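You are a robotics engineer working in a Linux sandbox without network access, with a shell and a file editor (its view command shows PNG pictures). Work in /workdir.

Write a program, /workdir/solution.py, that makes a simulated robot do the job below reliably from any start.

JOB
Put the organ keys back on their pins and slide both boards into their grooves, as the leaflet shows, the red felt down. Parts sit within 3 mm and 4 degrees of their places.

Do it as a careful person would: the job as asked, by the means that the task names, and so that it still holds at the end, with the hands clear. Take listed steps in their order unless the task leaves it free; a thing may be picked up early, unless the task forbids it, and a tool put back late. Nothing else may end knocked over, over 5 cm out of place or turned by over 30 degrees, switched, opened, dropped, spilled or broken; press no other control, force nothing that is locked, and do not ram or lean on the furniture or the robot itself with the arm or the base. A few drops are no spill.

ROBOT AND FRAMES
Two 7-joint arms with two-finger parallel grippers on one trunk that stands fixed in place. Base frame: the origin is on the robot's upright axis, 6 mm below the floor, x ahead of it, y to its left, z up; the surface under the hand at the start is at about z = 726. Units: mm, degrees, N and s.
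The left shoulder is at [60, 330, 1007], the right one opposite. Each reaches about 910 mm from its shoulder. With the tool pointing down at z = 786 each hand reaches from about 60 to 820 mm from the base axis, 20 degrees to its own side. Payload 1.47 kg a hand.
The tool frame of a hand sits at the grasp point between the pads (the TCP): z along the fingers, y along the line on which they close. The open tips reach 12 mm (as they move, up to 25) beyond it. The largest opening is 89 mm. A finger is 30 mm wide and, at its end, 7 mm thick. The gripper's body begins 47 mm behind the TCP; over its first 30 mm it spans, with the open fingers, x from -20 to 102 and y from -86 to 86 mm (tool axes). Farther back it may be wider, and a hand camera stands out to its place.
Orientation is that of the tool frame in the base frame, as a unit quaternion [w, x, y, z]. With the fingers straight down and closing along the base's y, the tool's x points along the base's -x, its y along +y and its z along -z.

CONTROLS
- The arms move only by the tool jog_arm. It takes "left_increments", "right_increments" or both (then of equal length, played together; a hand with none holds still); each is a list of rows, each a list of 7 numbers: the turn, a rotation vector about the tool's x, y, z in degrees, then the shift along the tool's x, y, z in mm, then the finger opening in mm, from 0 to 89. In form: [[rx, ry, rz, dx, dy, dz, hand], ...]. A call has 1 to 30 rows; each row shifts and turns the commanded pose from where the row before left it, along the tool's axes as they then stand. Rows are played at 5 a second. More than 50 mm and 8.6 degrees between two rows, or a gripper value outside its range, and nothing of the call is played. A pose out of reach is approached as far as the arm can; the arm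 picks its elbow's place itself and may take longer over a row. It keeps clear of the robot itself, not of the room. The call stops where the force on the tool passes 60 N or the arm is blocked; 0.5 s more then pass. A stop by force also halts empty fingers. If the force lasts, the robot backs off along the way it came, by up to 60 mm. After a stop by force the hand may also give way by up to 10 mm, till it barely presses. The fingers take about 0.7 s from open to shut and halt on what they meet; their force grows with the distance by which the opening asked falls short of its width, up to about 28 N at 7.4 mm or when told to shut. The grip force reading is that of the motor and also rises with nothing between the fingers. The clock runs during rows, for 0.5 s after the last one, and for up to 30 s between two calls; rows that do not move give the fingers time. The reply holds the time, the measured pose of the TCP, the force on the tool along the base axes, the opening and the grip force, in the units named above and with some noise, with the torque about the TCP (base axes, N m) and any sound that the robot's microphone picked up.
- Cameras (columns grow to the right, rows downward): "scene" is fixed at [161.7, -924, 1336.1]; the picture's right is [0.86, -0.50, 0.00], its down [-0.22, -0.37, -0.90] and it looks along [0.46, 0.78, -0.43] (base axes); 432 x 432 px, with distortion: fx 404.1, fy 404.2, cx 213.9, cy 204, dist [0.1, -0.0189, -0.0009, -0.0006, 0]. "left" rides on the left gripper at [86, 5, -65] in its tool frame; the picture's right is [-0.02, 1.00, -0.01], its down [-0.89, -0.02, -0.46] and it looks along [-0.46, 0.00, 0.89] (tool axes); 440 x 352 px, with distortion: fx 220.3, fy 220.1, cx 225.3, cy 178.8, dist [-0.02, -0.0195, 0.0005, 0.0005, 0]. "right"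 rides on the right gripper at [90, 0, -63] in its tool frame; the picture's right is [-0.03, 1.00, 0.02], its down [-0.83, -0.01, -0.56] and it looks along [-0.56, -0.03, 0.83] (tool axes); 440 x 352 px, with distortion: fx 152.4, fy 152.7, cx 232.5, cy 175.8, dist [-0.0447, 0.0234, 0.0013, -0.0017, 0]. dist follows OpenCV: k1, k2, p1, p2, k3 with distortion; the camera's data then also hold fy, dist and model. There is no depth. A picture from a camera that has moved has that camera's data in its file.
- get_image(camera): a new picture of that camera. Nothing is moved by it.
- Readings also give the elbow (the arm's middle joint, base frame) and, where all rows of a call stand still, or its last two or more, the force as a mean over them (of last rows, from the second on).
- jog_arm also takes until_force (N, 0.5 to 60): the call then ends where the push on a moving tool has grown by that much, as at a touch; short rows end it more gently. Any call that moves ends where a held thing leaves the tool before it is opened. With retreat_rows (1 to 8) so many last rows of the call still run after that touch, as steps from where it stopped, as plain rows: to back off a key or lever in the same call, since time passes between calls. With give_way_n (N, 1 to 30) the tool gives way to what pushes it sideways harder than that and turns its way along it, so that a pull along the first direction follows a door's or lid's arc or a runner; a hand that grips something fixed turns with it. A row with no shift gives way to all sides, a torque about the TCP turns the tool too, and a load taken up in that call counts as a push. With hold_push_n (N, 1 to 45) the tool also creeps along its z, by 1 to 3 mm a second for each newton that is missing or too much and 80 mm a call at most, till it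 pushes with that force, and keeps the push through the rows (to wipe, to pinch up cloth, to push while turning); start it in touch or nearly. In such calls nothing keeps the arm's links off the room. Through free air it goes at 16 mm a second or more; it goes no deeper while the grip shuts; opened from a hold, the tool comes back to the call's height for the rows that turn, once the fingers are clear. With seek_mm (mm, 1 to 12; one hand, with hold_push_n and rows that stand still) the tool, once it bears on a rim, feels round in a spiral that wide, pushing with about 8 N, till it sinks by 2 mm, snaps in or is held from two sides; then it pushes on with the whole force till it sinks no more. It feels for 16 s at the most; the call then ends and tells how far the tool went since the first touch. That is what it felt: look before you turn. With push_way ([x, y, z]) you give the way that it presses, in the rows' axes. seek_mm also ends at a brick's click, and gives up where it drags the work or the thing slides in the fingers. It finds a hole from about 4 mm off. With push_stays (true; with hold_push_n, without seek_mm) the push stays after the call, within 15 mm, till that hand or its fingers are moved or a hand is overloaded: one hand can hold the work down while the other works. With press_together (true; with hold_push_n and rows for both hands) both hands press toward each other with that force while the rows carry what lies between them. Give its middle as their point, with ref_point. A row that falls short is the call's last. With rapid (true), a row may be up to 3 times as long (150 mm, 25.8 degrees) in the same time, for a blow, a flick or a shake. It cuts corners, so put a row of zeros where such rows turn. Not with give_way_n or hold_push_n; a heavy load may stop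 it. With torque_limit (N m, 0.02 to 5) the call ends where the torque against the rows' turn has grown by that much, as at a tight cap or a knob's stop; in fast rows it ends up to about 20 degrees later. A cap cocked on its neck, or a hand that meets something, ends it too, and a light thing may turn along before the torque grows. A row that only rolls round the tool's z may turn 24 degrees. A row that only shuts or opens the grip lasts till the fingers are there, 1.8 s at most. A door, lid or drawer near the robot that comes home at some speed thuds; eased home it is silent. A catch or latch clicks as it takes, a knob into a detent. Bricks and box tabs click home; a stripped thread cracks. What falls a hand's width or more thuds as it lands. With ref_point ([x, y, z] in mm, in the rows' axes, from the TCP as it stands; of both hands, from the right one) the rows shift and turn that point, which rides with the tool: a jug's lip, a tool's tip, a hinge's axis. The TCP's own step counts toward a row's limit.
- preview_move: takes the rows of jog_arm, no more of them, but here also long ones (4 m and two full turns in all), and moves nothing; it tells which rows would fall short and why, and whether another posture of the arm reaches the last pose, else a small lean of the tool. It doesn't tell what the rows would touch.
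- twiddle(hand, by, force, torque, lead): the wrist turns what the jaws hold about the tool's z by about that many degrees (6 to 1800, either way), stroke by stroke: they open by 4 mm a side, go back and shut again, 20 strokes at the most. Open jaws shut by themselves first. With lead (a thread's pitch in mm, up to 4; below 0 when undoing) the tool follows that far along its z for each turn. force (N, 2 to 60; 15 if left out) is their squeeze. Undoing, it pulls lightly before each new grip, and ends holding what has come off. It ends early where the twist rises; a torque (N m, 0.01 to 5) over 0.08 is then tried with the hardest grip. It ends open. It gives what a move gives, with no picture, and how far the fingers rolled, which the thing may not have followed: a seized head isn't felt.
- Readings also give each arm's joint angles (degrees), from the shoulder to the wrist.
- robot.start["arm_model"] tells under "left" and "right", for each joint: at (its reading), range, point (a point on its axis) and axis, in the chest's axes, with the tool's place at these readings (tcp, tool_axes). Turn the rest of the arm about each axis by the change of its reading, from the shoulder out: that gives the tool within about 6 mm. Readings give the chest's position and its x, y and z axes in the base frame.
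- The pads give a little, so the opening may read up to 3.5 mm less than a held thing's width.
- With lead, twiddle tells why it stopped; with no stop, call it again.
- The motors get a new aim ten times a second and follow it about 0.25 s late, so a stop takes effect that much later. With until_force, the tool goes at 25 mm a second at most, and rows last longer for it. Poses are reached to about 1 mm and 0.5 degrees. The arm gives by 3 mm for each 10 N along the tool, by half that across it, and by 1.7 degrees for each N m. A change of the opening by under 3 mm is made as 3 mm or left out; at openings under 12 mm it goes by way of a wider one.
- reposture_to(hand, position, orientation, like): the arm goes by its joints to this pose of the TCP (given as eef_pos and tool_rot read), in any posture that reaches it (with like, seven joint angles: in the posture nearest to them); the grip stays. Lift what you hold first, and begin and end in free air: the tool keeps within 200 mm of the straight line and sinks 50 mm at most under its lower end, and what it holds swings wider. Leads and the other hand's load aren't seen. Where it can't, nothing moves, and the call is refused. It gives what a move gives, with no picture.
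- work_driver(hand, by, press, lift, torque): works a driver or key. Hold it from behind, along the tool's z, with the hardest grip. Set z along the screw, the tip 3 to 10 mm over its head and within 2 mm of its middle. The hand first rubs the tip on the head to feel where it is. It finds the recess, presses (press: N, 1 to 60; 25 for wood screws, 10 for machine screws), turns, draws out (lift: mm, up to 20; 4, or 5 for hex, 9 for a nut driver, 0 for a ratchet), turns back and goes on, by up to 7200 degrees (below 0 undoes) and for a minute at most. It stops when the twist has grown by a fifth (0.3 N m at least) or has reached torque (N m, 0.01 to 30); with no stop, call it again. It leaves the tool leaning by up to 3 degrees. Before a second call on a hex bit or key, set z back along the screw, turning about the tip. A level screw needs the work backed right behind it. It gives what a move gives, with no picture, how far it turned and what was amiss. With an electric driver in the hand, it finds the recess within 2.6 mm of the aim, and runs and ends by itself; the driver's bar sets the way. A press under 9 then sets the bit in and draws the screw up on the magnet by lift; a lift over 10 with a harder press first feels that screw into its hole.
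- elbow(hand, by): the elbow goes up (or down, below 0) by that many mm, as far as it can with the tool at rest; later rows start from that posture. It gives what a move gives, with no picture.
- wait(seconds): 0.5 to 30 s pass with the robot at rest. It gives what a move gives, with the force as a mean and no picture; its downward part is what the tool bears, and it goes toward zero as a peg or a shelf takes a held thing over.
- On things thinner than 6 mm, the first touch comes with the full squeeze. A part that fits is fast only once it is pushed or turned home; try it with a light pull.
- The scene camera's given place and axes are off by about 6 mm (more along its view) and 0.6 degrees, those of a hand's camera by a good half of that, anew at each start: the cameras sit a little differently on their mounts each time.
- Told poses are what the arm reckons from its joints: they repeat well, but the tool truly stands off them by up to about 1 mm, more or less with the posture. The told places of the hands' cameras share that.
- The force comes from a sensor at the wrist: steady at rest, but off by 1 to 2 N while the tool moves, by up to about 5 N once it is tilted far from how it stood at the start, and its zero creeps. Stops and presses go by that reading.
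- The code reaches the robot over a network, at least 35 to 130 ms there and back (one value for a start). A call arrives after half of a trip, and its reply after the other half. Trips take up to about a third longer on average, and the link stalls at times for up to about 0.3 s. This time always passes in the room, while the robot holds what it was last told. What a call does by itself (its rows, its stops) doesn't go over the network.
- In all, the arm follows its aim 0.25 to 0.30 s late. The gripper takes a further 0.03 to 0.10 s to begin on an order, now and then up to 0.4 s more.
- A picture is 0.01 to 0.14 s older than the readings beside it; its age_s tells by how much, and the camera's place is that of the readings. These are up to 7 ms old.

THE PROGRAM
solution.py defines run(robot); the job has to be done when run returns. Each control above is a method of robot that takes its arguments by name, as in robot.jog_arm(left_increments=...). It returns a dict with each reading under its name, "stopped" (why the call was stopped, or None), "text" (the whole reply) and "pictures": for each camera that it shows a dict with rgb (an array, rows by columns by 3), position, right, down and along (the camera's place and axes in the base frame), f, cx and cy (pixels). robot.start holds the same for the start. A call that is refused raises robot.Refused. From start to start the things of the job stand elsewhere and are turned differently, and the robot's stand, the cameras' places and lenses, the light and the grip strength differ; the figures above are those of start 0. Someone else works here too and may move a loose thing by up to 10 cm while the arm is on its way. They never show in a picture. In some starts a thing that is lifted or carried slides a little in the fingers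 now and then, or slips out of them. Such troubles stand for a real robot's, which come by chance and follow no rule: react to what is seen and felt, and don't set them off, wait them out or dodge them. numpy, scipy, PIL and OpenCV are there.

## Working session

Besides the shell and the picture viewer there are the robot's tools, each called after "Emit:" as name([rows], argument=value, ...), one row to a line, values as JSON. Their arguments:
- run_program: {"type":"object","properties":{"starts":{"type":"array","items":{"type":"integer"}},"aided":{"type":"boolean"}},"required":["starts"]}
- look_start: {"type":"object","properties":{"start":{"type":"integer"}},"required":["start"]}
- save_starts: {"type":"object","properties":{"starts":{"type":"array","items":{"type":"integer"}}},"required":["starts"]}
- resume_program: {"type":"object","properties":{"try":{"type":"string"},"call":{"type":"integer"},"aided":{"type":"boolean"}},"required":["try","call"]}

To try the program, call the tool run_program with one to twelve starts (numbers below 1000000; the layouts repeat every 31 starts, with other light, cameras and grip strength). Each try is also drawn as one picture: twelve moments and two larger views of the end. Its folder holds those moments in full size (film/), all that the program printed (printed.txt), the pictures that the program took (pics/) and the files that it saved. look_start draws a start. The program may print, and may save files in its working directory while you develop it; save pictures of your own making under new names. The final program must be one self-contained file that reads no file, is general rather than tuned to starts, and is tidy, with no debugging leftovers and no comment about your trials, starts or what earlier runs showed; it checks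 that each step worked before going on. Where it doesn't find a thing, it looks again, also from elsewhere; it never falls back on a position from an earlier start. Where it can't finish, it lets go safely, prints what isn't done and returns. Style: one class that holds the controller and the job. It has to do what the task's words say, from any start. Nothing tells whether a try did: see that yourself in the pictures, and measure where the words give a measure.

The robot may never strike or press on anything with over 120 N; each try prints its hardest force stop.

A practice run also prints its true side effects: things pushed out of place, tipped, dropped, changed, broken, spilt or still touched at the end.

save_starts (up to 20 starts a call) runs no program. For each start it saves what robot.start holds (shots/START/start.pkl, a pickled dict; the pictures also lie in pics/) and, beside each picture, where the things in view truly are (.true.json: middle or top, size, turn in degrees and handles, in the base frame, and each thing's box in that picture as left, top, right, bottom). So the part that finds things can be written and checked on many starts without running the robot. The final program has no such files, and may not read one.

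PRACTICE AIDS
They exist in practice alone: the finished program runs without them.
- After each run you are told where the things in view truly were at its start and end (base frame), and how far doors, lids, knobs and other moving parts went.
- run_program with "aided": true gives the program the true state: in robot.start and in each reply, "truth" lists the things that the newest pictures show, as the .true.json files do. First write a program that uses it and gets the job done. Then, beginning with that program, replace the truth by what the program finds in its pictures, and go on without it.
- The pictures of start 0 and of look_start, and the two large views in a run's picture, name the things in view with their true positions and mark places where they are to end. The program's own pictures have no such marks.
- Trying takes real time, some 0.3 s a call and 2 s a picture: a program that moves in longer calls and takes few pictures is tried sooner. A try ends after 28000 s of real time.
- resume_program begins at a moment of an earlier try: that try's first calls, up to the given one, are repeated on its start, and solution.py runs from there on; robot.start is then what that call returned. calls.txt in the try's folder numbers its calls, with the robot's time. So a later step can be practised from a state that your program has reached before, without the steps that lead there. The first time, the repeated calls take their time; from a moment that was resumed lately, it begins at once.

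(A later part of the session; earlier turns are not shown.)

View /workdir/tmp/scenes.png

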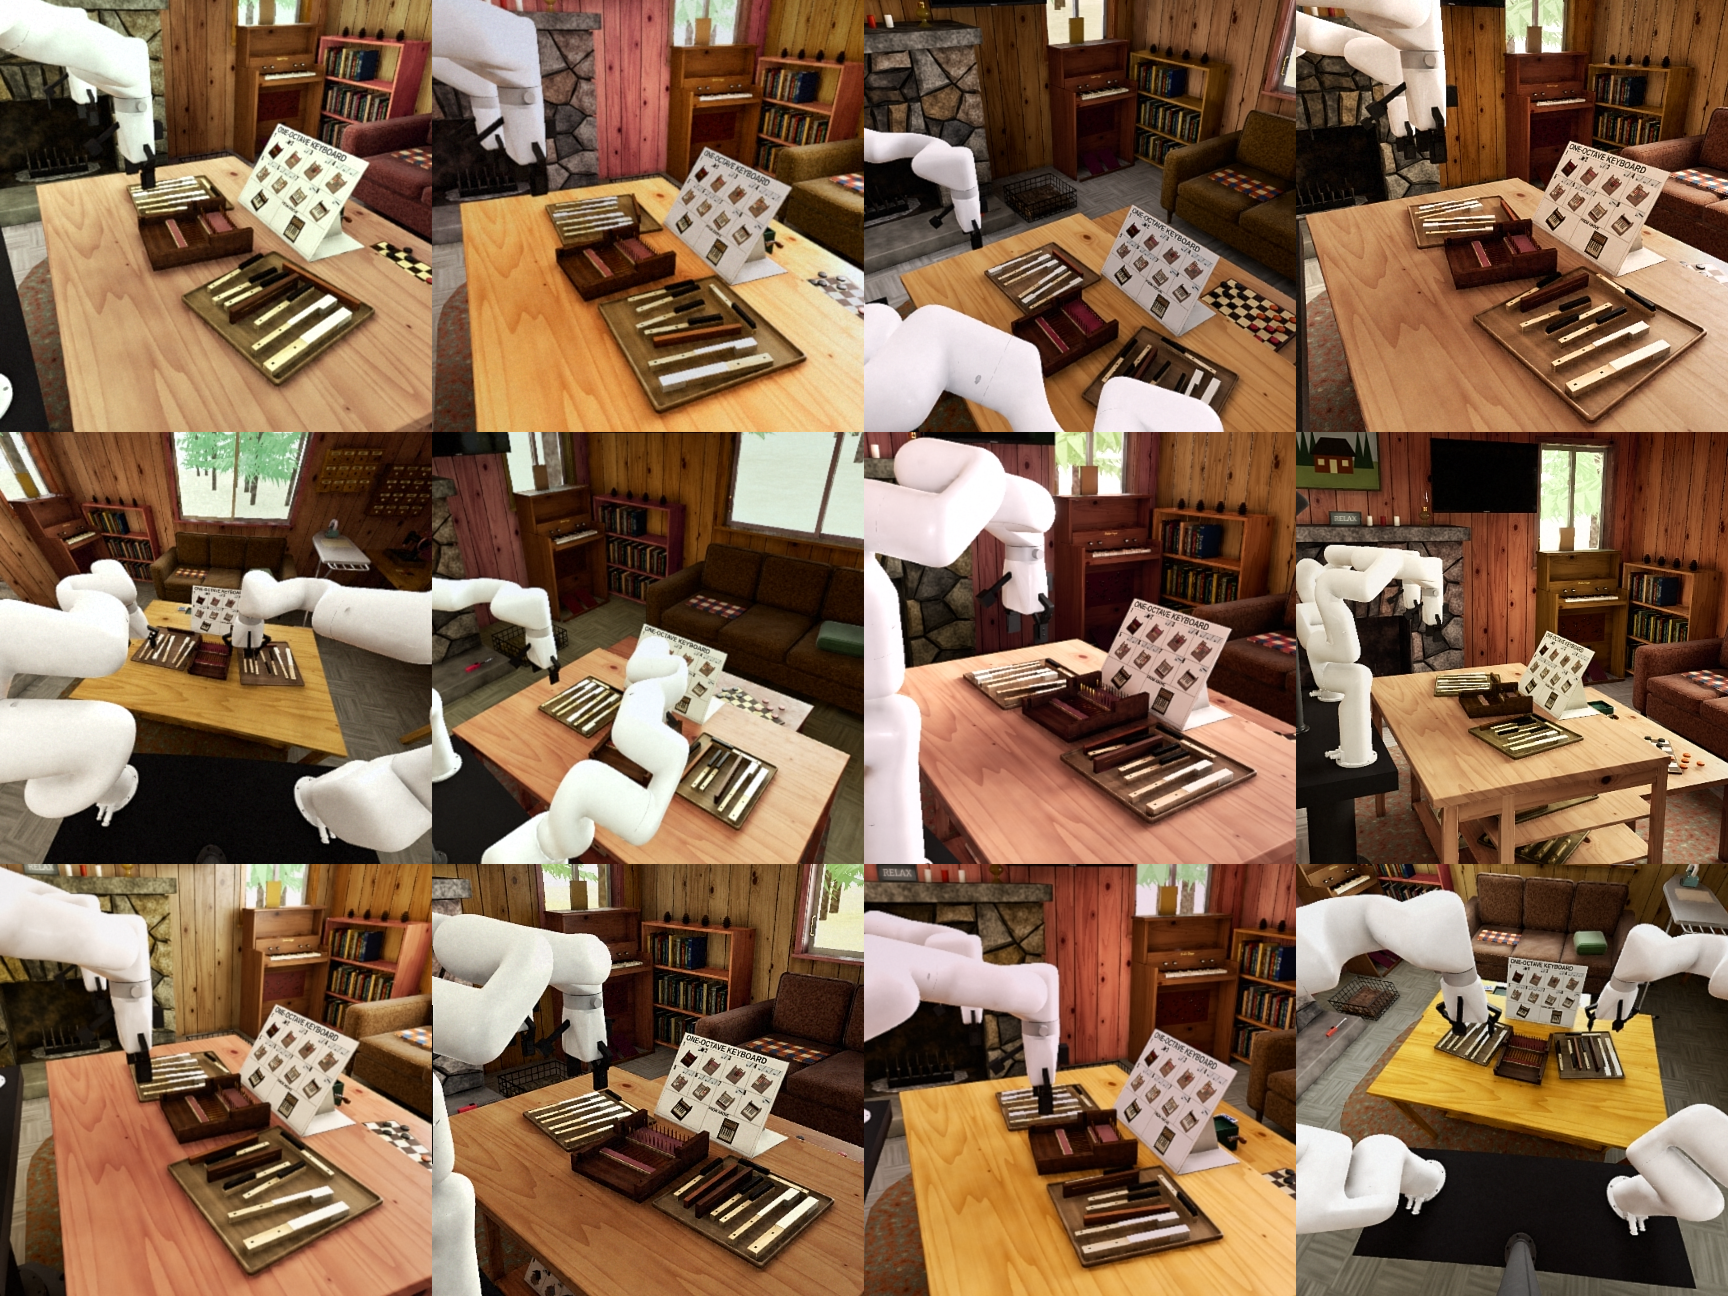

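View /workdir/tmp/hands.png

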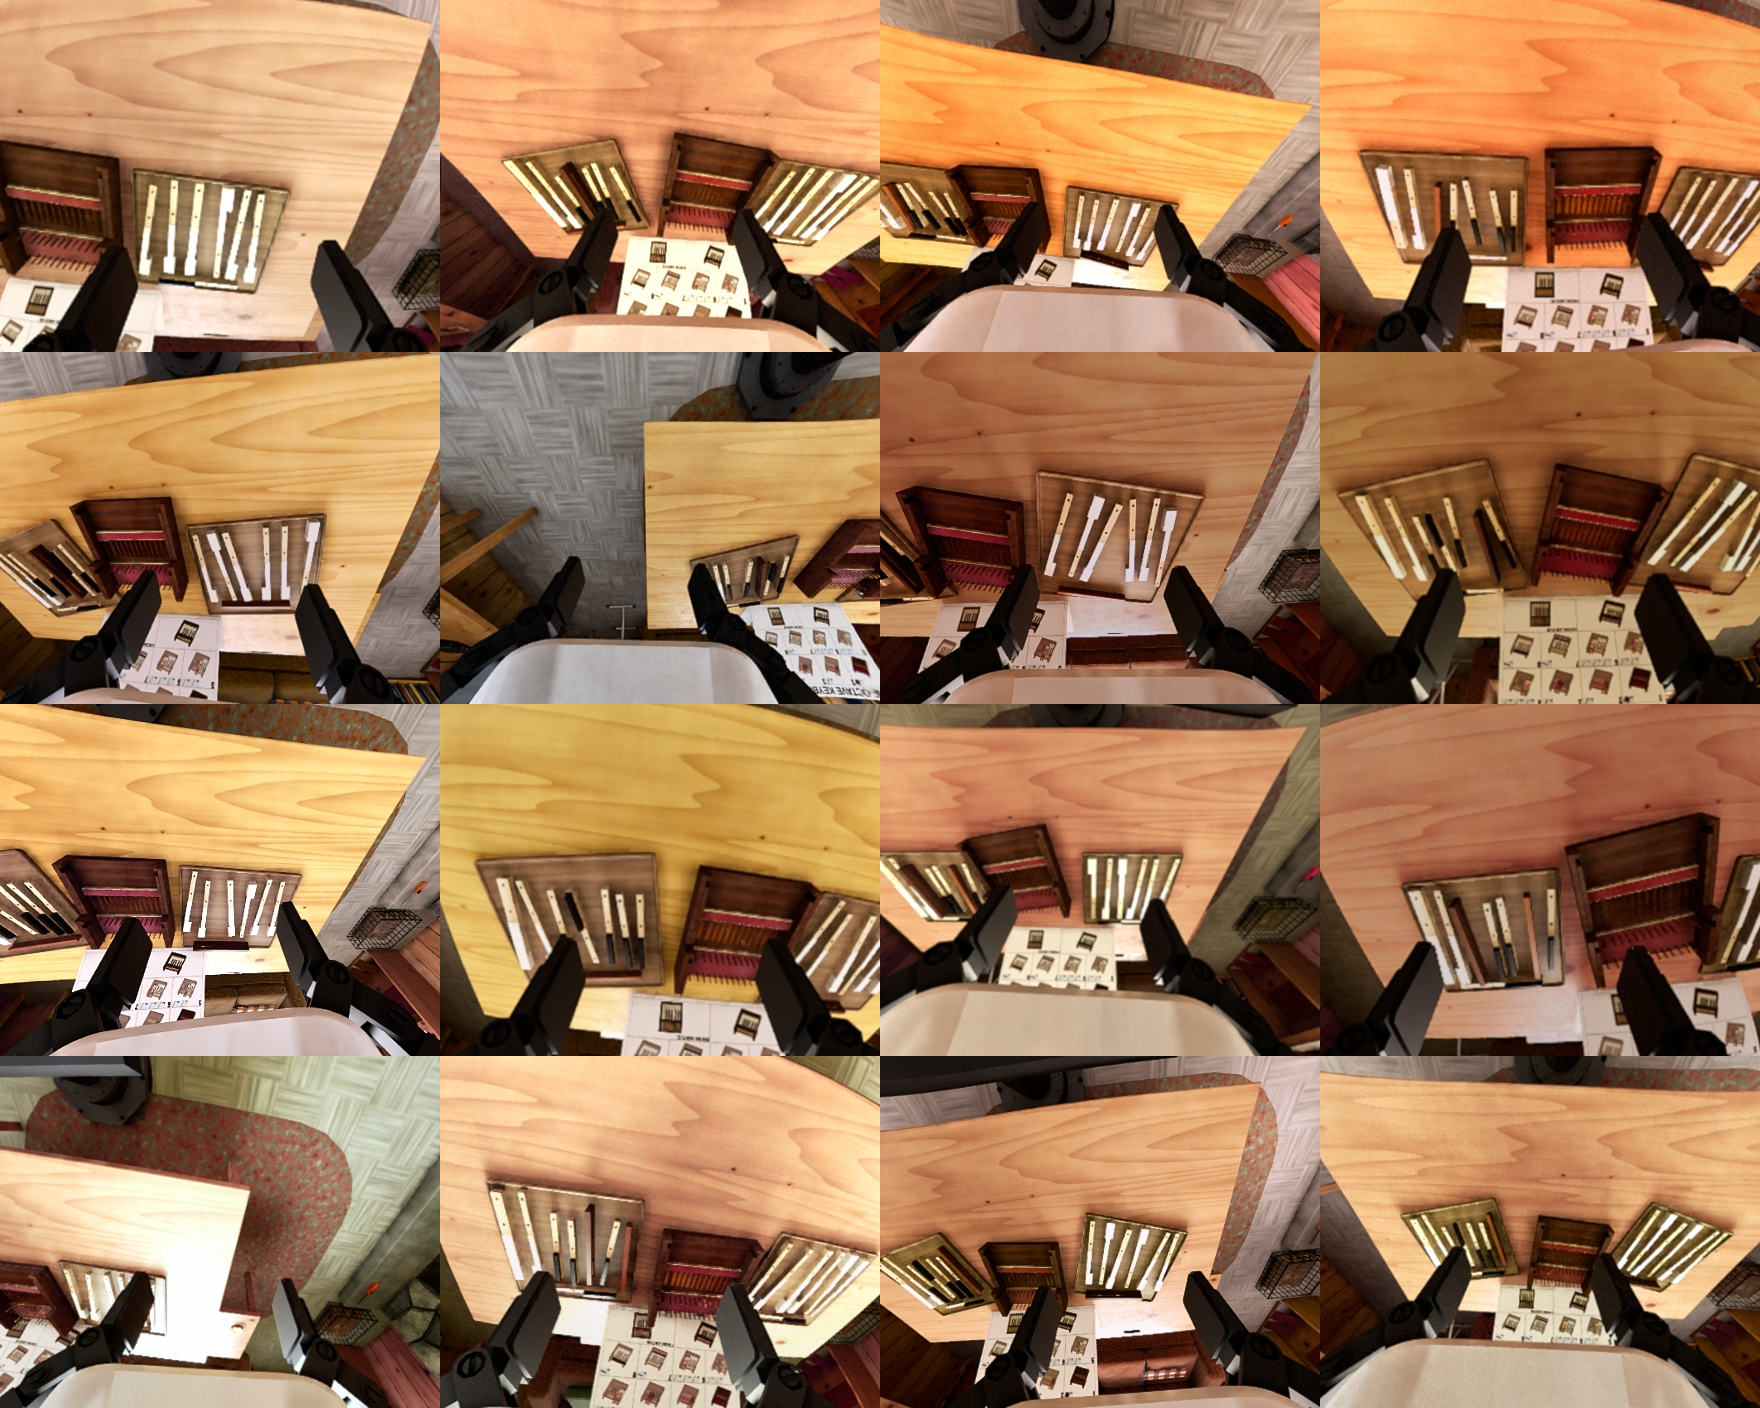

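```bash
cd /workdir; mkdir -p dev; cat > dev/base.py <<'EOF'
import numpy as np, cv2, pickle, json
from scipy.spatial.transform import Rotation as Rot
DOWN=np.diag([-1.,1.,-1.])
def Rz(d): return Rot.from_euler('z',d,degrees=True).as_matrix()
def Ry(d): return Rot.from_euler('y',d,degrees=True).as_matrix()
def Rx(d): return Rot.from_euler('x',d,degrees=True).as_matrix()
class Ex:
    def __init__(s,robot):
        s.r=robot; s.last=robot.start; s.g={h:89 for h in('left','right')}; s.shots=[]
        s.cam={}
        for h in('left','right'):
            pic=robot.start['pictures'].get(h) or robot.get_image(camera=h)['pictures'][h]
            p,R=s.pose(h)
            s.cam[h]=(R.T@(pic['position']-p),R.T@np.array([pic['right'],pic['down'],pic['along']]).T)
    def pose(s,h):
        q=s.last[h+'_tool_rot']
        return np.array(s.last[h+'_eef_pos'],float),Rot.from_quat([q[1],q[2],q[3],q[0]]).as_matrix()
    def rows(s,h,p,R,g=None,step=45,ang=8):
        p0,R0=s.pose(h); g=s.g[h] if g is None else g; s.g[h]=g
        rv=Rot.from_matrix(R0.T@R).as_rotvec(degrees=True); d=np.array(p,float)-p0
        n=int(max(1,np.ceil(np.linalg.norm(d)/step),np.ceil(np.linalg.norm(rv)/ang)))
        out=[];Rc=R0
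        for i in range(n):
            out.append([*map(float,rv/n),*map(float,Rc.T@d/n),float(g)])
            Rc=Rc@Rot.from_rotvec(rv/n,degrees=True).as_matrix()
        return out
    def move(s,h,p,R,g=None,step=45,ang=8,fix=1,**kw):
        for k in range(1+fix):
            rows=s.rows(h,p,R,g,step,ang)
            for i in range(0,len(rows),30):
                s.last=s.r.jog_arm(**{h+'_increments':rows[i:i+30]},**kw)
            p1,R1=s.pose(h)
            e=np.linalg.norm(p1-p); ea=np.linalg.norm(Rot.from_matrix(R1.T@R).as_rotvec(degrees=True))
            print('move',h,np.round(p,1),'err',np.round(p1-p,1),round(ea,2),s.last['stopped'],'t',s.last['clock'],list(s.last['pictures']), s.last[h+'_joint angles'])
            if s.last['stopped'] or (e<2 and ea<1): break
    def look(s,h,cp,Rc,name):
        t,Rm=s.cam[h]; R=Rc@Rm.T; p=np.array(cp)-R@t
        s.move(h,p,R); return s.snap(h,name)
    def snap(s,h,name):
        r=s.r.get_image(camera=h); pic=dict(r['pictures'][h]); pic['name']=name; pic['hand']=h
        pic['read']={k:v for k,v in r.items() if k!='pictures'}
        s.shots.append(pic); return pic
    def save(s): pickle.dump(s.shots,open('shots.pkl','wb'))
def camR(pitch,yaw=0):
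    # pitch 0 = straight down, + = looking toward +x
    return Rz(yaw)@Ry(-pitch)@np.array([[0,1,0],[1,0,0],[0,0,-1.]]).T
EOF
cat dev/base.py > solution.py; cat >> solution.py <<'EOF'
def run(robot):
    e=Ex(robot)
    print(json.dumps(robot.start['truth'],default=str))
    print([a for a in dir(robot) if not a.startswith('_')])
    tr=robot.start['truth']
    if isinstance(tr,dict): tr=tr.get('things')
    fr=[t for t in tr if t['name']=='key frame'][0]
    c=np.array(fr['centre']); yaw=fr['yaw']+90; z=fr['foot_top_z'][0]
    F=lambda x,y,h: np.array([c[0],c[1],z])+Rz(yaw)@np.array([x,y,h])
    e.move('right',[450,-400,1000],DOWN)
    h='left'
    e.look(h,[600,240,1050],camR(15),'ltray')
    print(e.last['text']); print(e.shots[-1]['read'])
    e.look(h,[620,180,900],camR(25),'ltray2')
    e.look(h,[620,300,900],camR(25),'ltray3')
    e.look(h,F(-80,0,320),camR(20,yaw),'frame')
    e.look(h,F(-80,0,200),camR(25,yaw),'frame2')
    e.look(h,F(0,0,200),camR(25,yaw),'frame3')
    e.look(h,F(-250,0,200),camR(60,yaw),'frame4')
    e.look(h,F(0,0,250),camR(75,yaw),'leaf')
    e.look(h,F(50,0,260),camR(85,yaw),'leaf2')
    e.save()
EOF
```

```text
(no output)
```

Emit:
run_program(starts=[0], aided=true)

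```text
start 0: the program ran to its end; ended at 22 s after 22 calls; force stops 0; side effects: none; picture: runs/003_start0/film.png
truly, at the start (base frame, mm): key frame middle [617.0, -38.0, 763.0], turned -101.0 degrees; white organ key middle [686.0, 314.0, 741.0], turned 80.0 degrees; black organ key middle [629.0, -250.0, 747.0], turned 103.0 degrees; white organ key middle [670.0, 222.0, 741.0], turned 80.0 degrees; black organ key middle [620.0, -305.0, 747.0], turned 95.0 degrees; white organ key middle [640.0, -457.0, 741.0], turned 99.0 degrees; white organ key middle [669.0, 129.0, 741.0], turned 73.0 degrees; black organ key middle [633.0, -332.0, 747.0], turned 95.0 degrees; white organ key middle [697.0, 348.0, 741.0], turned 85.0 degrees; black organ key middle [821.0, 218.0, 747.0], turned -10.0 degrees; white organ key middle [661.0, 175.0, 741.0], turned 80.0 degrees; black organ key middle [655.0, -402.0, 747.0], turned 101.0 degrees; white organ key middle [681.0, 281.0, 741.0], turned -97.0 degrees; white organ key middle [635.0, -502.0, 741.0], turned 99.0 degrees; low front board middle [768.0, -383.0, 743.0], turned 102.0 degrees; felted stop board middle [628.0, -367.0, 750.0], turned -172.0 degrees
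truly, at the end (base frame, mm): key frame middle [617.0, -38.0, 763.0], turned -101.0 degrees; white organ key middle [686.0, 314.0, 741.0], turned 80.0 degrees; black organ key middle [629.0, -250.0, 747.0], turned 103.0 degrees; white organ key middle [670.0, 222.0, 741.0], turned 80.0 degrees; black organ key middle [620.0, -305.0, 747.0], turned 95.0 degrees; white organ key middle [640.0, -457.0, 741.0], turned 99.0 degrees; white organ key middle [669.0, 129.0, 741.0], turned 73.0 degrees; black organ key middle [633.0, -332.0, 747.0], turned 95.0 degrees; white organ key middle [697.0, 348.0, 741.0], turned 85.0 degrees; black organ key middle [821.0, 218.0, 747.0], turned -10.0 degrees; white organ key middle [661.0, 175.0, 741.0], turned 80.0 degrees; black organ key middle [655.0, -402.0, 747.0], turned 101.0 degrees; white organ key middle [681.0, 281.0, 741.0], turned -97.0 degrees; white organ key middle [635.0, -502.0, 741.0], turned 99.0 degrees; low front board middle [768.0, -383.0, 743.0], turned 102.0 degrees; felted stop board middle [628.0, -367.0, 750.0], turned -172.0 degrees
te organ key', 'centre': [697.0, 348.0, 741.0], 'size': [22.0, 240.0, 18.0], 'yaw': 85.0, 'tilt': 0, 'foot_top_z': [732.0, 750.0]}, {'name': 'black organ key', 'centre': [821.0, 218.0, 747.0], 'size': [12.0, 189.0, 29.0], 'yaw': -10.0, 'tilt': 0, 'foot_top_z': [732.0, 761.0]}, {'name': 'white organ key', 'centre': [661.0, 175.0, 741.0], 'size': [22.0, 240.0, 18.0], 'yaw': 80.0, 'tilt': 0, 'foot_top_z': [732.0, 750.0]}, {'name': 'black organ key', 'centre': [655.0, -402.0, 747.0], 'size': [12.0, 189.0, 29.0], 'yaw': 101.0, 'tilt': 0, 'foot_top_z': [732.0, 761.0]}, {'name': 'white organ key', 'centre': [681.0, 281.0, 741.0], 'size': [22.0, 240.0, 18.0], 'yaw': -97.0, 'tilt':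 0, 'foot_top_z': [732.0, 750.0]}, {'name': 'white organ key', 'centre': [635.0, -502.0, 741.0], 'size': [22.0, 240.0, 18.0], 'yaw': 99.0, 'tilt': 0, 'foot_top_z': [732.0, 750.0]}, {'name': 'low front board', 'centre': [768.0, -383.0, 743.0], 'size': [205.0, 12.0, 22.0], 'yaw': 102.0, 'tilt': 0, 'foot_top_z': [732.0, 754.0]}, {'name': 'felted stop board', 'centre': [628.0, -367.0, 750.0], 'size': [205.0, 12.0, 36.0], 'yaw': -172.0, 'tilt': 0, 'foot_top_z': [732.0, 768.0]}]}
move left [705.  178.8 832.4] err [-0.1  0.9 -1.5] 0.34 None t 6.2 [] [161.3, -65.5, -117.8, 64.2, -53.3, 80.0, -143.5]
move left [705.  298.8 832.4] err [-0.9 -1.5 -0.2] 0.34 None t 8.3 [] [147.4, -62.7, -117.3, 71.6, -53.2, 78.0, -151.0]
move left [615.6 -39.  971.2] err [ 21.6  80.7 -31.3] 3.03 None t 11.5 [] [175.2, -70.9, -90.1, 52.4, -70.3, 105.4, -136.8]
move left [615.6 -39.  971.2] err [ 20.1  78.1 -30.1] 3.03 None t 13.1 [] [175.5, -70.8, -90.1, 52.4, -70.2, 105.5, -136.5]
move left [621.7 -40.1 858.4] err [12.4 67.8 68.4] 3.98 None t 14.0 [] [175.6, -71.9, -90.6, 54.1, -70.7, 103.5, -135.1]
move left [621.7 -40.1 858.4] err [10.1 60.  59.7] 3.43 None t 14.9 [] [175.5, -72.6, -90.7, 55.7, -71.1, 102.1, -134.5]
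move left [700.2 -55.4 858.4] err [-67.5  75.1  59.9] 3.43 None t 15.8 [] [175.7, -72.6, -90.8, 55.2, -71.2, 102.1, -134.7]
move left [700.2 -55.4 858.4] err [-68.2  74.1  58.3] 3.11 None t 16.7 [] [175.0, -72.7, -90.6, 56.7, -71.3, 101.4, -134.1]
move left [477.8 -12.2 919.4] err [ 0.  -0.6 -0.2] 0.26 None t 18.6 [] [145.2, -62.6, -81.5, 126.7, -96.1, 76.4, -91.2]
move left [721.2 -59.5 997.6] err [0.4 0.8 0.9] 0.14 None t 20.6 [] [167.6, -67.4, -94.7, 80.6, -109.3, 64.9, -112.6]
move left [ 765.   -68.  1025.8] err [ 0.5 -0.6  0.1] 0.44 None t 21.7 [] [171.7, -69.6, -96.4, 72.7, -119.3, 58.6, -111.4]
```

```bash
cd /workdir/runs/003_start0; ls . pics film; cut -c1-1500 printed.txt; cat calls.txt | cut -c1-200
```

```text
.:
calls.txt
film
film.png
pics
printed.txt
shots.pkl
solution.py

film:
00_0s.png
01_0s.png
02_6s.png
03_6s.png
04_11s.png
05_11s.png
06_17s.png
07_17s.png
08_22s.png
09_22s.png
10_22s.png
11_22s.png

pics:
000_left.json
000_left.png
000_right.json
000_right.png
000_scene.json
000_scene.png
003_left.json
003_left.png
006_left.json
006_left.png
008_left.json
008_left.png
012_left.json
012_left.png
015_left.json
015_left.png
019_left.json
019_left.png
021_left.json
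021_left.png
023_left.json
023_left.png
025_left.json
025_left.png
[{"name": "key frame", "centre": [617.0, -38.0, 763.0], "size": [226.0, 274.0, 74.0], "yaw": -101.0, "tilt": 0, "foot_top_z": [726.0, 800.0]}, {"name": "white organ key", "centre": [686.0, 314.0, 741.0], "size": [22.0, 240.0, 18.0], "yaw": 80.0, "tilt": 0, "foot_top_z": [732.0, 750.0]}, {"name": "black organ key", "centre": [629.0, -250.0, 747.0], "size": [12.0, 189.0, 29.0], "yaw": 103.0, "tilt": 0, "foot_top_z": [732.0, 761.0]}, {"name": "white organ key", "centre": [670.0, 222.0, 741.0], "size": [22.0, 240.0, 18.0], "yaw": 80.0, "tilt": 0, "foot_top_z": [732.0, 750.0]}, {"name": "black organ key", "centre": [620.0, -305.0, 747.0], "size": [12.0, 189.0, 29.0], "yaw": 95.0, "tilt": 0, "foot_top_z": [732.0, 761.0]}, {"name": "white organ key", "centre": [640.0, -457.0, 741.0], "size": [22.0, 240.0, 18.0], "yaw": 99.0, "tilt": 0, "foot_top_z": [732.0, 750.0]}, {"name": "white organ key", "centre": [669.0, 129.0, 741.0], "size": [22.0, 240.0, 18.0], "yaw": 73.0, "tilt": 0, "foot_top_z": [732.0, 750.0]}, {"name": "black organ key", "centre": [633.0, -332.0, 747.0], "size": [12.0, 189.0, 29.0], "yaw": 95.0, "tilt": 0, "foot_top_z": [732.0, 761.0]}, {"name": "white organ key", "centre": [697.0, 348.0, 741.0], "size": [22.0, 240.0, 18.0], "yaw": 85.0, "tilt": 0, "foot_top_z": [732.0, 750.0]}, {"name": "black organ key", "centre": [821.0, 218.0, 747.0], "size": [12.0, 189.0, 29.0], "yaw": -10.0, "tilt": 0, "foot_top_z": [732.0, 761.0]}, {"name": "white organ key", "centre": [661.0, 
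['Refused', 'start']
move right [ 450 -400 1000] err [ 0.2  0.4 -0.5] 0.26 None t 2.0 [] [42.4, -22.9, -46.0, 126.7, -17.1, 70.5, -175.5]
move left [672.  238.8 968.7] err [-0.1 -0.5  1.1] 0.13 None t 3.9 [] [165.2, -59.2, -115.7, 43.4, -45.6, 107.7, -153.8]
clock: 3.9
left_eef_pos: [671.9, 238.3, 969.8]
left_tool_rot: [-0.107, -0.011, 0.994, -0.002]
left_ft_force: [0.1, 0.1, 0.3]
left_moment: [0.0, -0.02, -0.01]
left_grip_width: 88.7
left_finger_force: 0.1
left_joint angles: [165.2, -59.2, -115.7, 43.4, -45.6, 107.7, -153.8]
left_elbow: [326.8, 350.9, 1137.0]
right_eef_pos: [450.0, -399.8, 999.7]
right_tool_rot: [0.001, 0.0, 1.0, 0.0]
right_ft_force: [0.1, -0.2, 0.0]
right_moment: [0.02, 0.01, 0.01]
right_grip_width: 88.7
right_finger_force: 0.1
right_joint angles: [42.2, -22.8, -45.7, 126.8, -17.1, 70.4, -175.3]
right_elbow: [26.1, -412.0, 1291.1]
left joints allow a turn about the tool's z of: [20.0, -330.0]
chest position: [-0.0, 0.1, 1006.9]
chest axes: [[1.0, -0.0001, 0.0001], [0.0001, 1.0, 0.0], [-0.0001, 0.0, 1.0]]
{'stopped': None, 'text': 'taken', 'taken': '', 'truth': [{'name': 'key frame', 'centre': [617.0, -38.0, 763.0], 'size': [226.0, 274.0, 74.0], 'yaw': -101.0, 'tilt': 0, 'foot_top_z': [726.0, 800.0]}, {'name': 'white organ key', 'centre': [686.0, 314.0, 741.0], 'size': [22.0, 240.0, 18.0], 'yaw': 80.0, 'tilt': 0, 'foot_top_z': [732.0, 750.0]}, {'name': 'black organ key', 'centre': [629.0, -250.0, 747.0], 'size': [12.0, 189.0, 29.0], 'yaw': 103.0, 'tilt': 0, 'foot_top_z': [732.0, 761.0]}, {'name': 'white organ key', 'centre': [670.0, 222.0, 741.0], 'size': [22.0, 240.0, 18.0], 'yaw': 80.0, 'tilt': 0, 'foot_top_z': [732.0, 750.0]}, {'name': 'black organ key', 'centre': [620.0, -305.0, 747.0], 'size': [12.0, 189.0, 29.0], 'yaw': 95.0, 'tilt': 0, 'foot_top_z':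 [732.0, 761.0]}, {'name': 'white organ key', 'centre': [640.0, -457.0, 741.0], 'size': [22.0, 240.0, 18.0], 'yaw': 99.0, 'tilt': 0, 'foot_top_z': [732.0, 750.0]}, {'name': 'white organ key', 'centre': [669.0, 129.0, 741.0], 'size': [22.0, 240.0, 18.0], 'yaw': 73.0, 'tilt': 0, 'foot_top_z': [732.0, 750.0]}, {'name': 'black organ key', 'centre': [633.0, -332.0, 747.0], 'size': [12.0, 189.0, 29.0], 'yaw': 95.0, 'tilt': 0, 'foot_top_z': [732.0, 761.0]}, {'name': 'white organ key', 'centre': [697.0, 348.0, 741.0], 'size': [22.0, 240.0, 18.0], 'yaw': 85.0, 'tilt': 0, 'foot_top_z': [732.0, 750.0]}, {'name': 'black organ key', 'centre': [821.0, 218.0, 747.0], 'size': [12.0, 189.0, 29.0], 'yaw': -10.0, 'tilt': 0, 'foot_top_z': [732.0
move left [705.  178.8 832.4] err [-0.1  0.9 -1.5] 0.34 None t 6.2 [] [161.3, -65.5, -117.8, 64.2, -53.3, 80.0, -143.5]
move left [705.  298.8 832.4] err [-0.9 -1.5 -0.2] 0.34 None t 8.3 [] [147.4, -62.7, -117.3, 71.6, -53.2, 78.0, -151.0]
move left [615.6 -39.  971.2] err [ 21.6  80.7 -31.3] 3.03 None t 11.5 [] [175.2, -70.9, -90.1, 52.4, -70.3, 105.4, -136.8]
move left [615.6 -39.  971.2] err [ 20.1  78.1 -30.1] 3.03 None t 13.1 [] [175.5, -70.8, -90.1, 52.4, -70.2, 105.5, -136.5]
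move left [621.7 -40.1 858.4] err [12.4 67.8 68.4] 3.98 None t 14.0 [] [175.6, -71.9, -90.6, 54.1, -70.7, 103.5, -135.1]
move left [621.7 -40.1 858.4] err [10.1 60.  59.7] 3.43 None t 14.9 [] [175.5, -72.6, -90.7, 55.7, -71.1, 102.1, -134.5]
move left [700.2 -55.4 858.4] err [-67.5  75.1  59.9] 3.43 None t 15.8 [] [175.7, -72.6, -90.8, 55.2, -71.2, 102.1, -134.7]
move left [700.2 -55.4 858.4] err [-68.2  74.1  58.3] 3.11 None t 16.7 [] [175.0, -72.7, -90.6, 56.7, -71.3, 101.4, -134.1]
move left [477.8 -12.2 919.4] err [ 0.  -0.6 -0.2] 0.26 None t 18.6 [] [145.2, -62.6, -81.5, 126.7, -96.1, 76.4, -91.2]
move left [721.2 -59.5 997.6] err [0.4 0.8 0.9] 0.14 None t 20.6 [] [167.6, -67.4, -94.7, 80.6, -109.3, 64.9, -112.6]
move left [ 765.   -68.  1025.8] err [ 0.5 -0.6  0.1] 0.44 None t 21.7 [] [171.7, -69.6, -96.4, 72.7, -119.3, 58.6, -111.4]
1 2.0 s jog_arm
2 3.9 s jog_arm
3 4.0 s get_image
4 6.2 s jog_arm
5 6.3 s get_image
6 8.3 s jog_arm
7 8.4 s get_image
8 11.5 s jog_arm
9 13.1 s jog_arm
10 13.2 s get_image
11 14.0 s jog_arm
12 14.9 s jog_arm
13 15.0 s get_image
14 15.8 s jog_arm
15 16.7 s jog_arm
16 16.8 s get_image
17 18.6 s jog_arm
18 18.7 s get_image
19 20.6 s jog_arm
20 20.6 s get_image
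21 21.7 s jog_arm
22 21.8 s get_image
```

View /workdir/runs/003_start0/film.png

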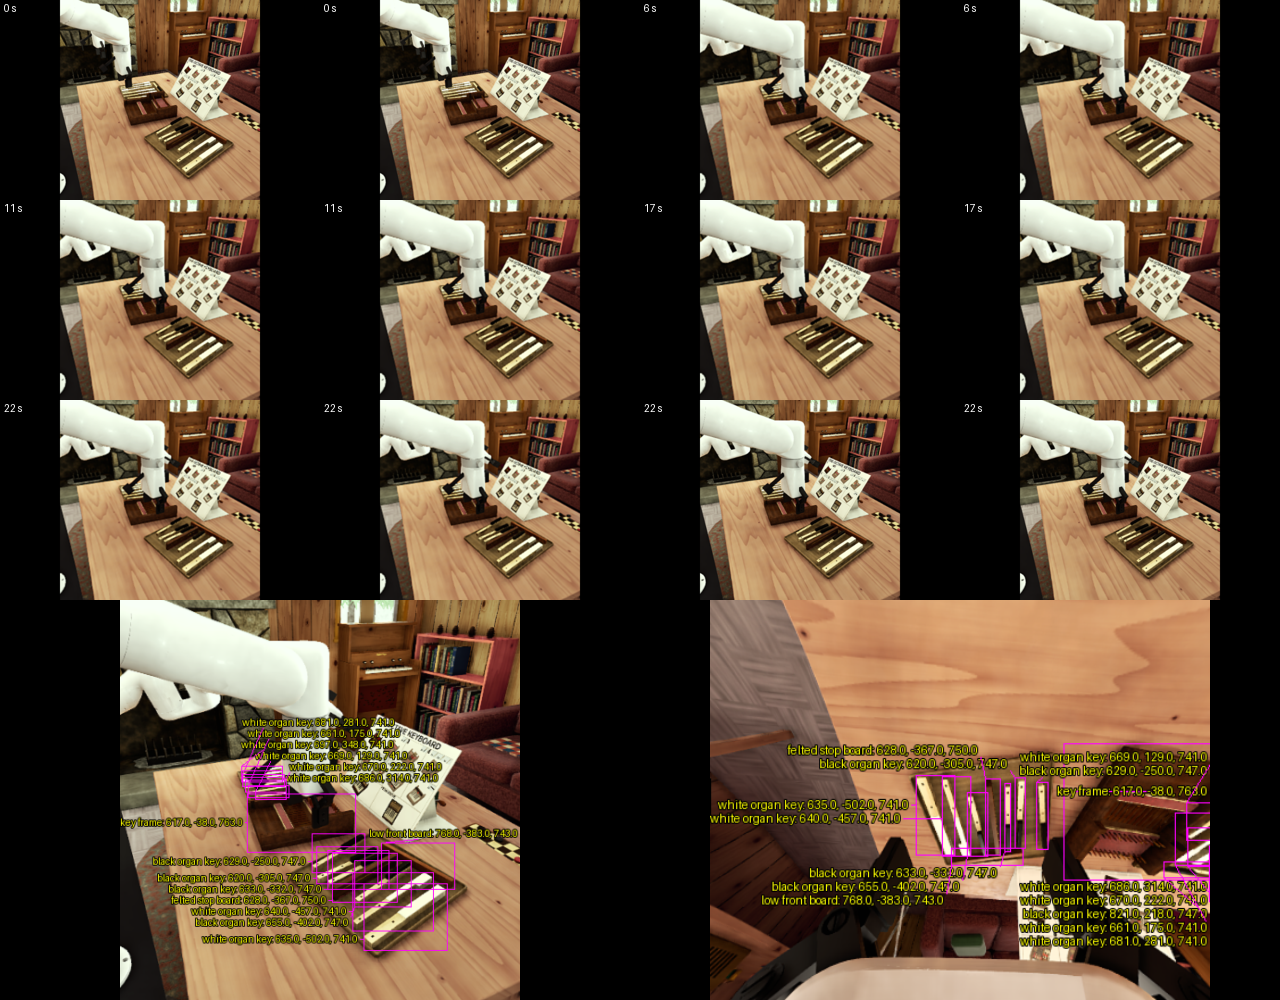

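```bash
cd /workdir; cat > dev/mont.py <<'EOF'
import sys,cv2,numpy as np
def mont(ims,out,cols=2,sc=2,rot=False):
    ims=[cv2.imread(i) if isinstance(i,str) else i for i in ims]
    if rot: ims=[i[::-1,::-1] for i in ims]
    ims=[cv2.resize(i,None,fx=sc,fy=sc,interpolation=cv2.INTER_CUBIC) if sc!=1 else i for i in ims]
    H=max(i.shape[0] for i in ims);W=max(i.shape[1] for i in ims)
    ims=[np.pad(i,((0,H-i.shape[0]),(0,W-i.shape[1]),(0,0))) for i in ims]
    while len(ims)%cols: ims.append(np.zeros_like(ims[0]))
    cv2.imwrite(out,np.vstack([np.hstack(ims[i:i+cols]) for i in range(0,len(ims),cols)]))
if __name__=='__main__':
    mont(sys.argv[5:],sys.argv[1],int(sys.argv[2]),float(sys.argv[3]),int(sys.argv[4]))
EOF
P=runs/003_start0/pics; python3 dev/mont.py tmp/a.png 2 2 1 $P/003_left.png $P/006_left.png $P/008_left.png $P/012_left.png;  python3 dev/mont.py tmp/b.png 2 2 1 $P/015_left.png $P/021_left.png $P/023_left.png $P/025_left.png
```

```text
(no output)
```

View /workdir/tmp/a.png

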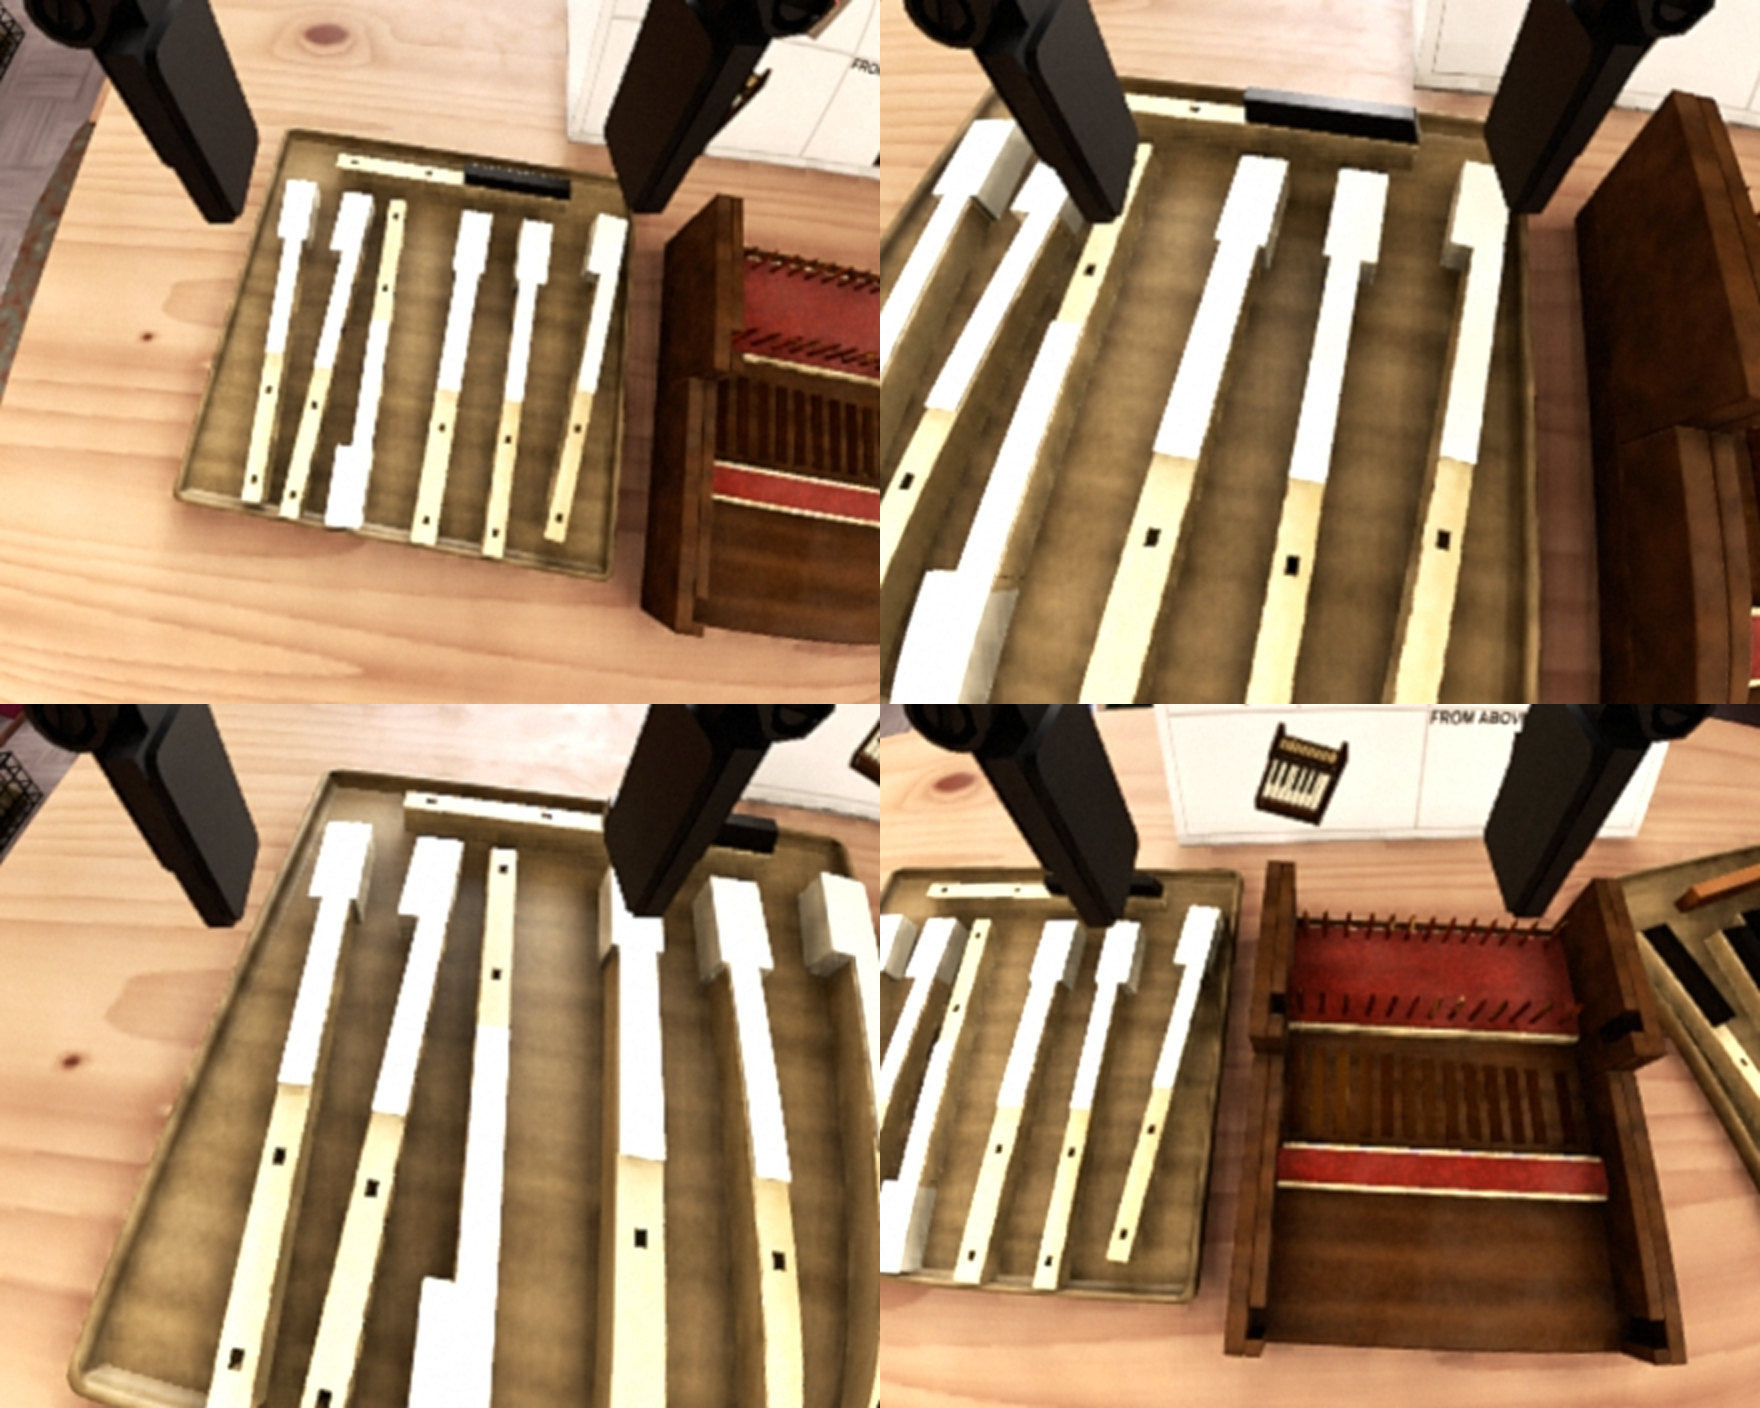

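View /workdir/tmp/b.png

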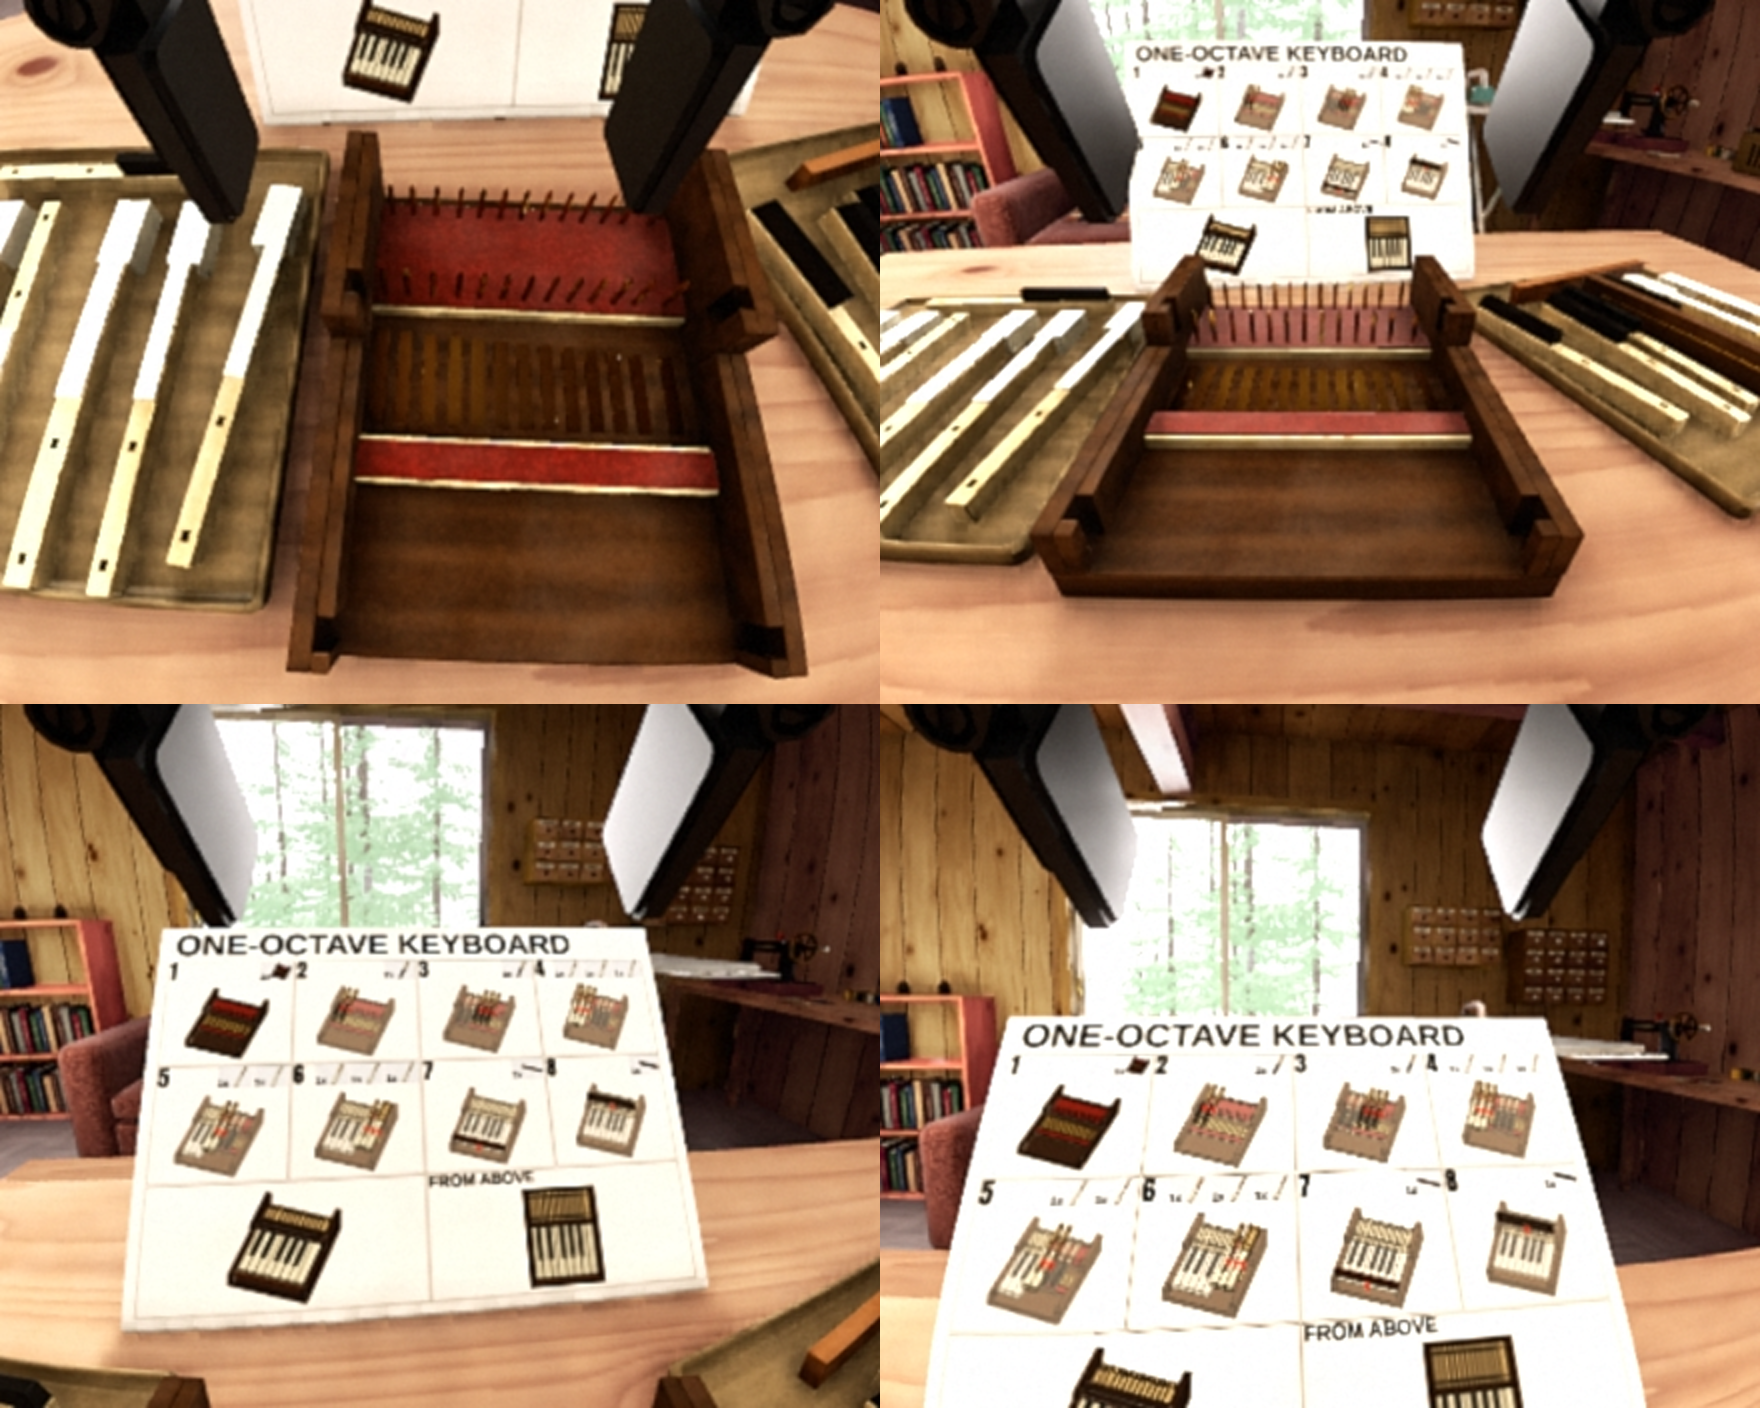

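Emit:
save_starts(starts=[12,13,14,15,16,17,18,19,20,31,32,35,62,66])

```text
shots/12: start.pkl, pics/000_scene.true.json, pics/000_right.true.json, pics/000_left.true.json
shots/13: start.pkl, pics/000_scene.true.json, pics/000_right.true.json, pics/000_left.true.json
shots/14: start.pkl, pics/000_scene.true.json, pics/000_right.true.json, pics/000_left.true.json
shots/15: start.pkl, pics/000_scene.true.json, pics/000_right.true.json, pics/000_left.true.json
shots/16: start.pkl, pics/000_scene.true.json, pics/000_right.true.json, pics/000_left.true.json
shots/17: start.pkl, pics/000_scene.true.json, pics/000_right.true.json, pics/000_left.true.json
shots/18: start.pkl, pics/000_scene.true.json, pics/000_right.true.json, pics/000_left.true.json
shots/19: start.pkl, pics/000_scene.true.json, pics/000_right.true.json, pics/000_left.true.json
shots/20: start.pkl, pics/000_scene.true.json, pics/000_right.true.json, pics/000_left.true.json
shots/31: start.pkl, pics/000_scene.true.json, pics/000_right.true.json, pics/000_left.true.json
shots/32: start.pkl, pics/000_scene.true.json, pics/000_right.true.json, pics/000_left.true.json
shots/35: start.pkl, pics/000_scene.true.json, pics/000_right.true.json, pics/000_left.true.json
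shots/62: start.pkl, pics/000_scene.true.json, pics/000_right.true.json, pics/000_left.true.json
shots/66: start.pkl, pics/000_scene.true.json, pics/000_right.true.json, pics/000_left.true.json
```

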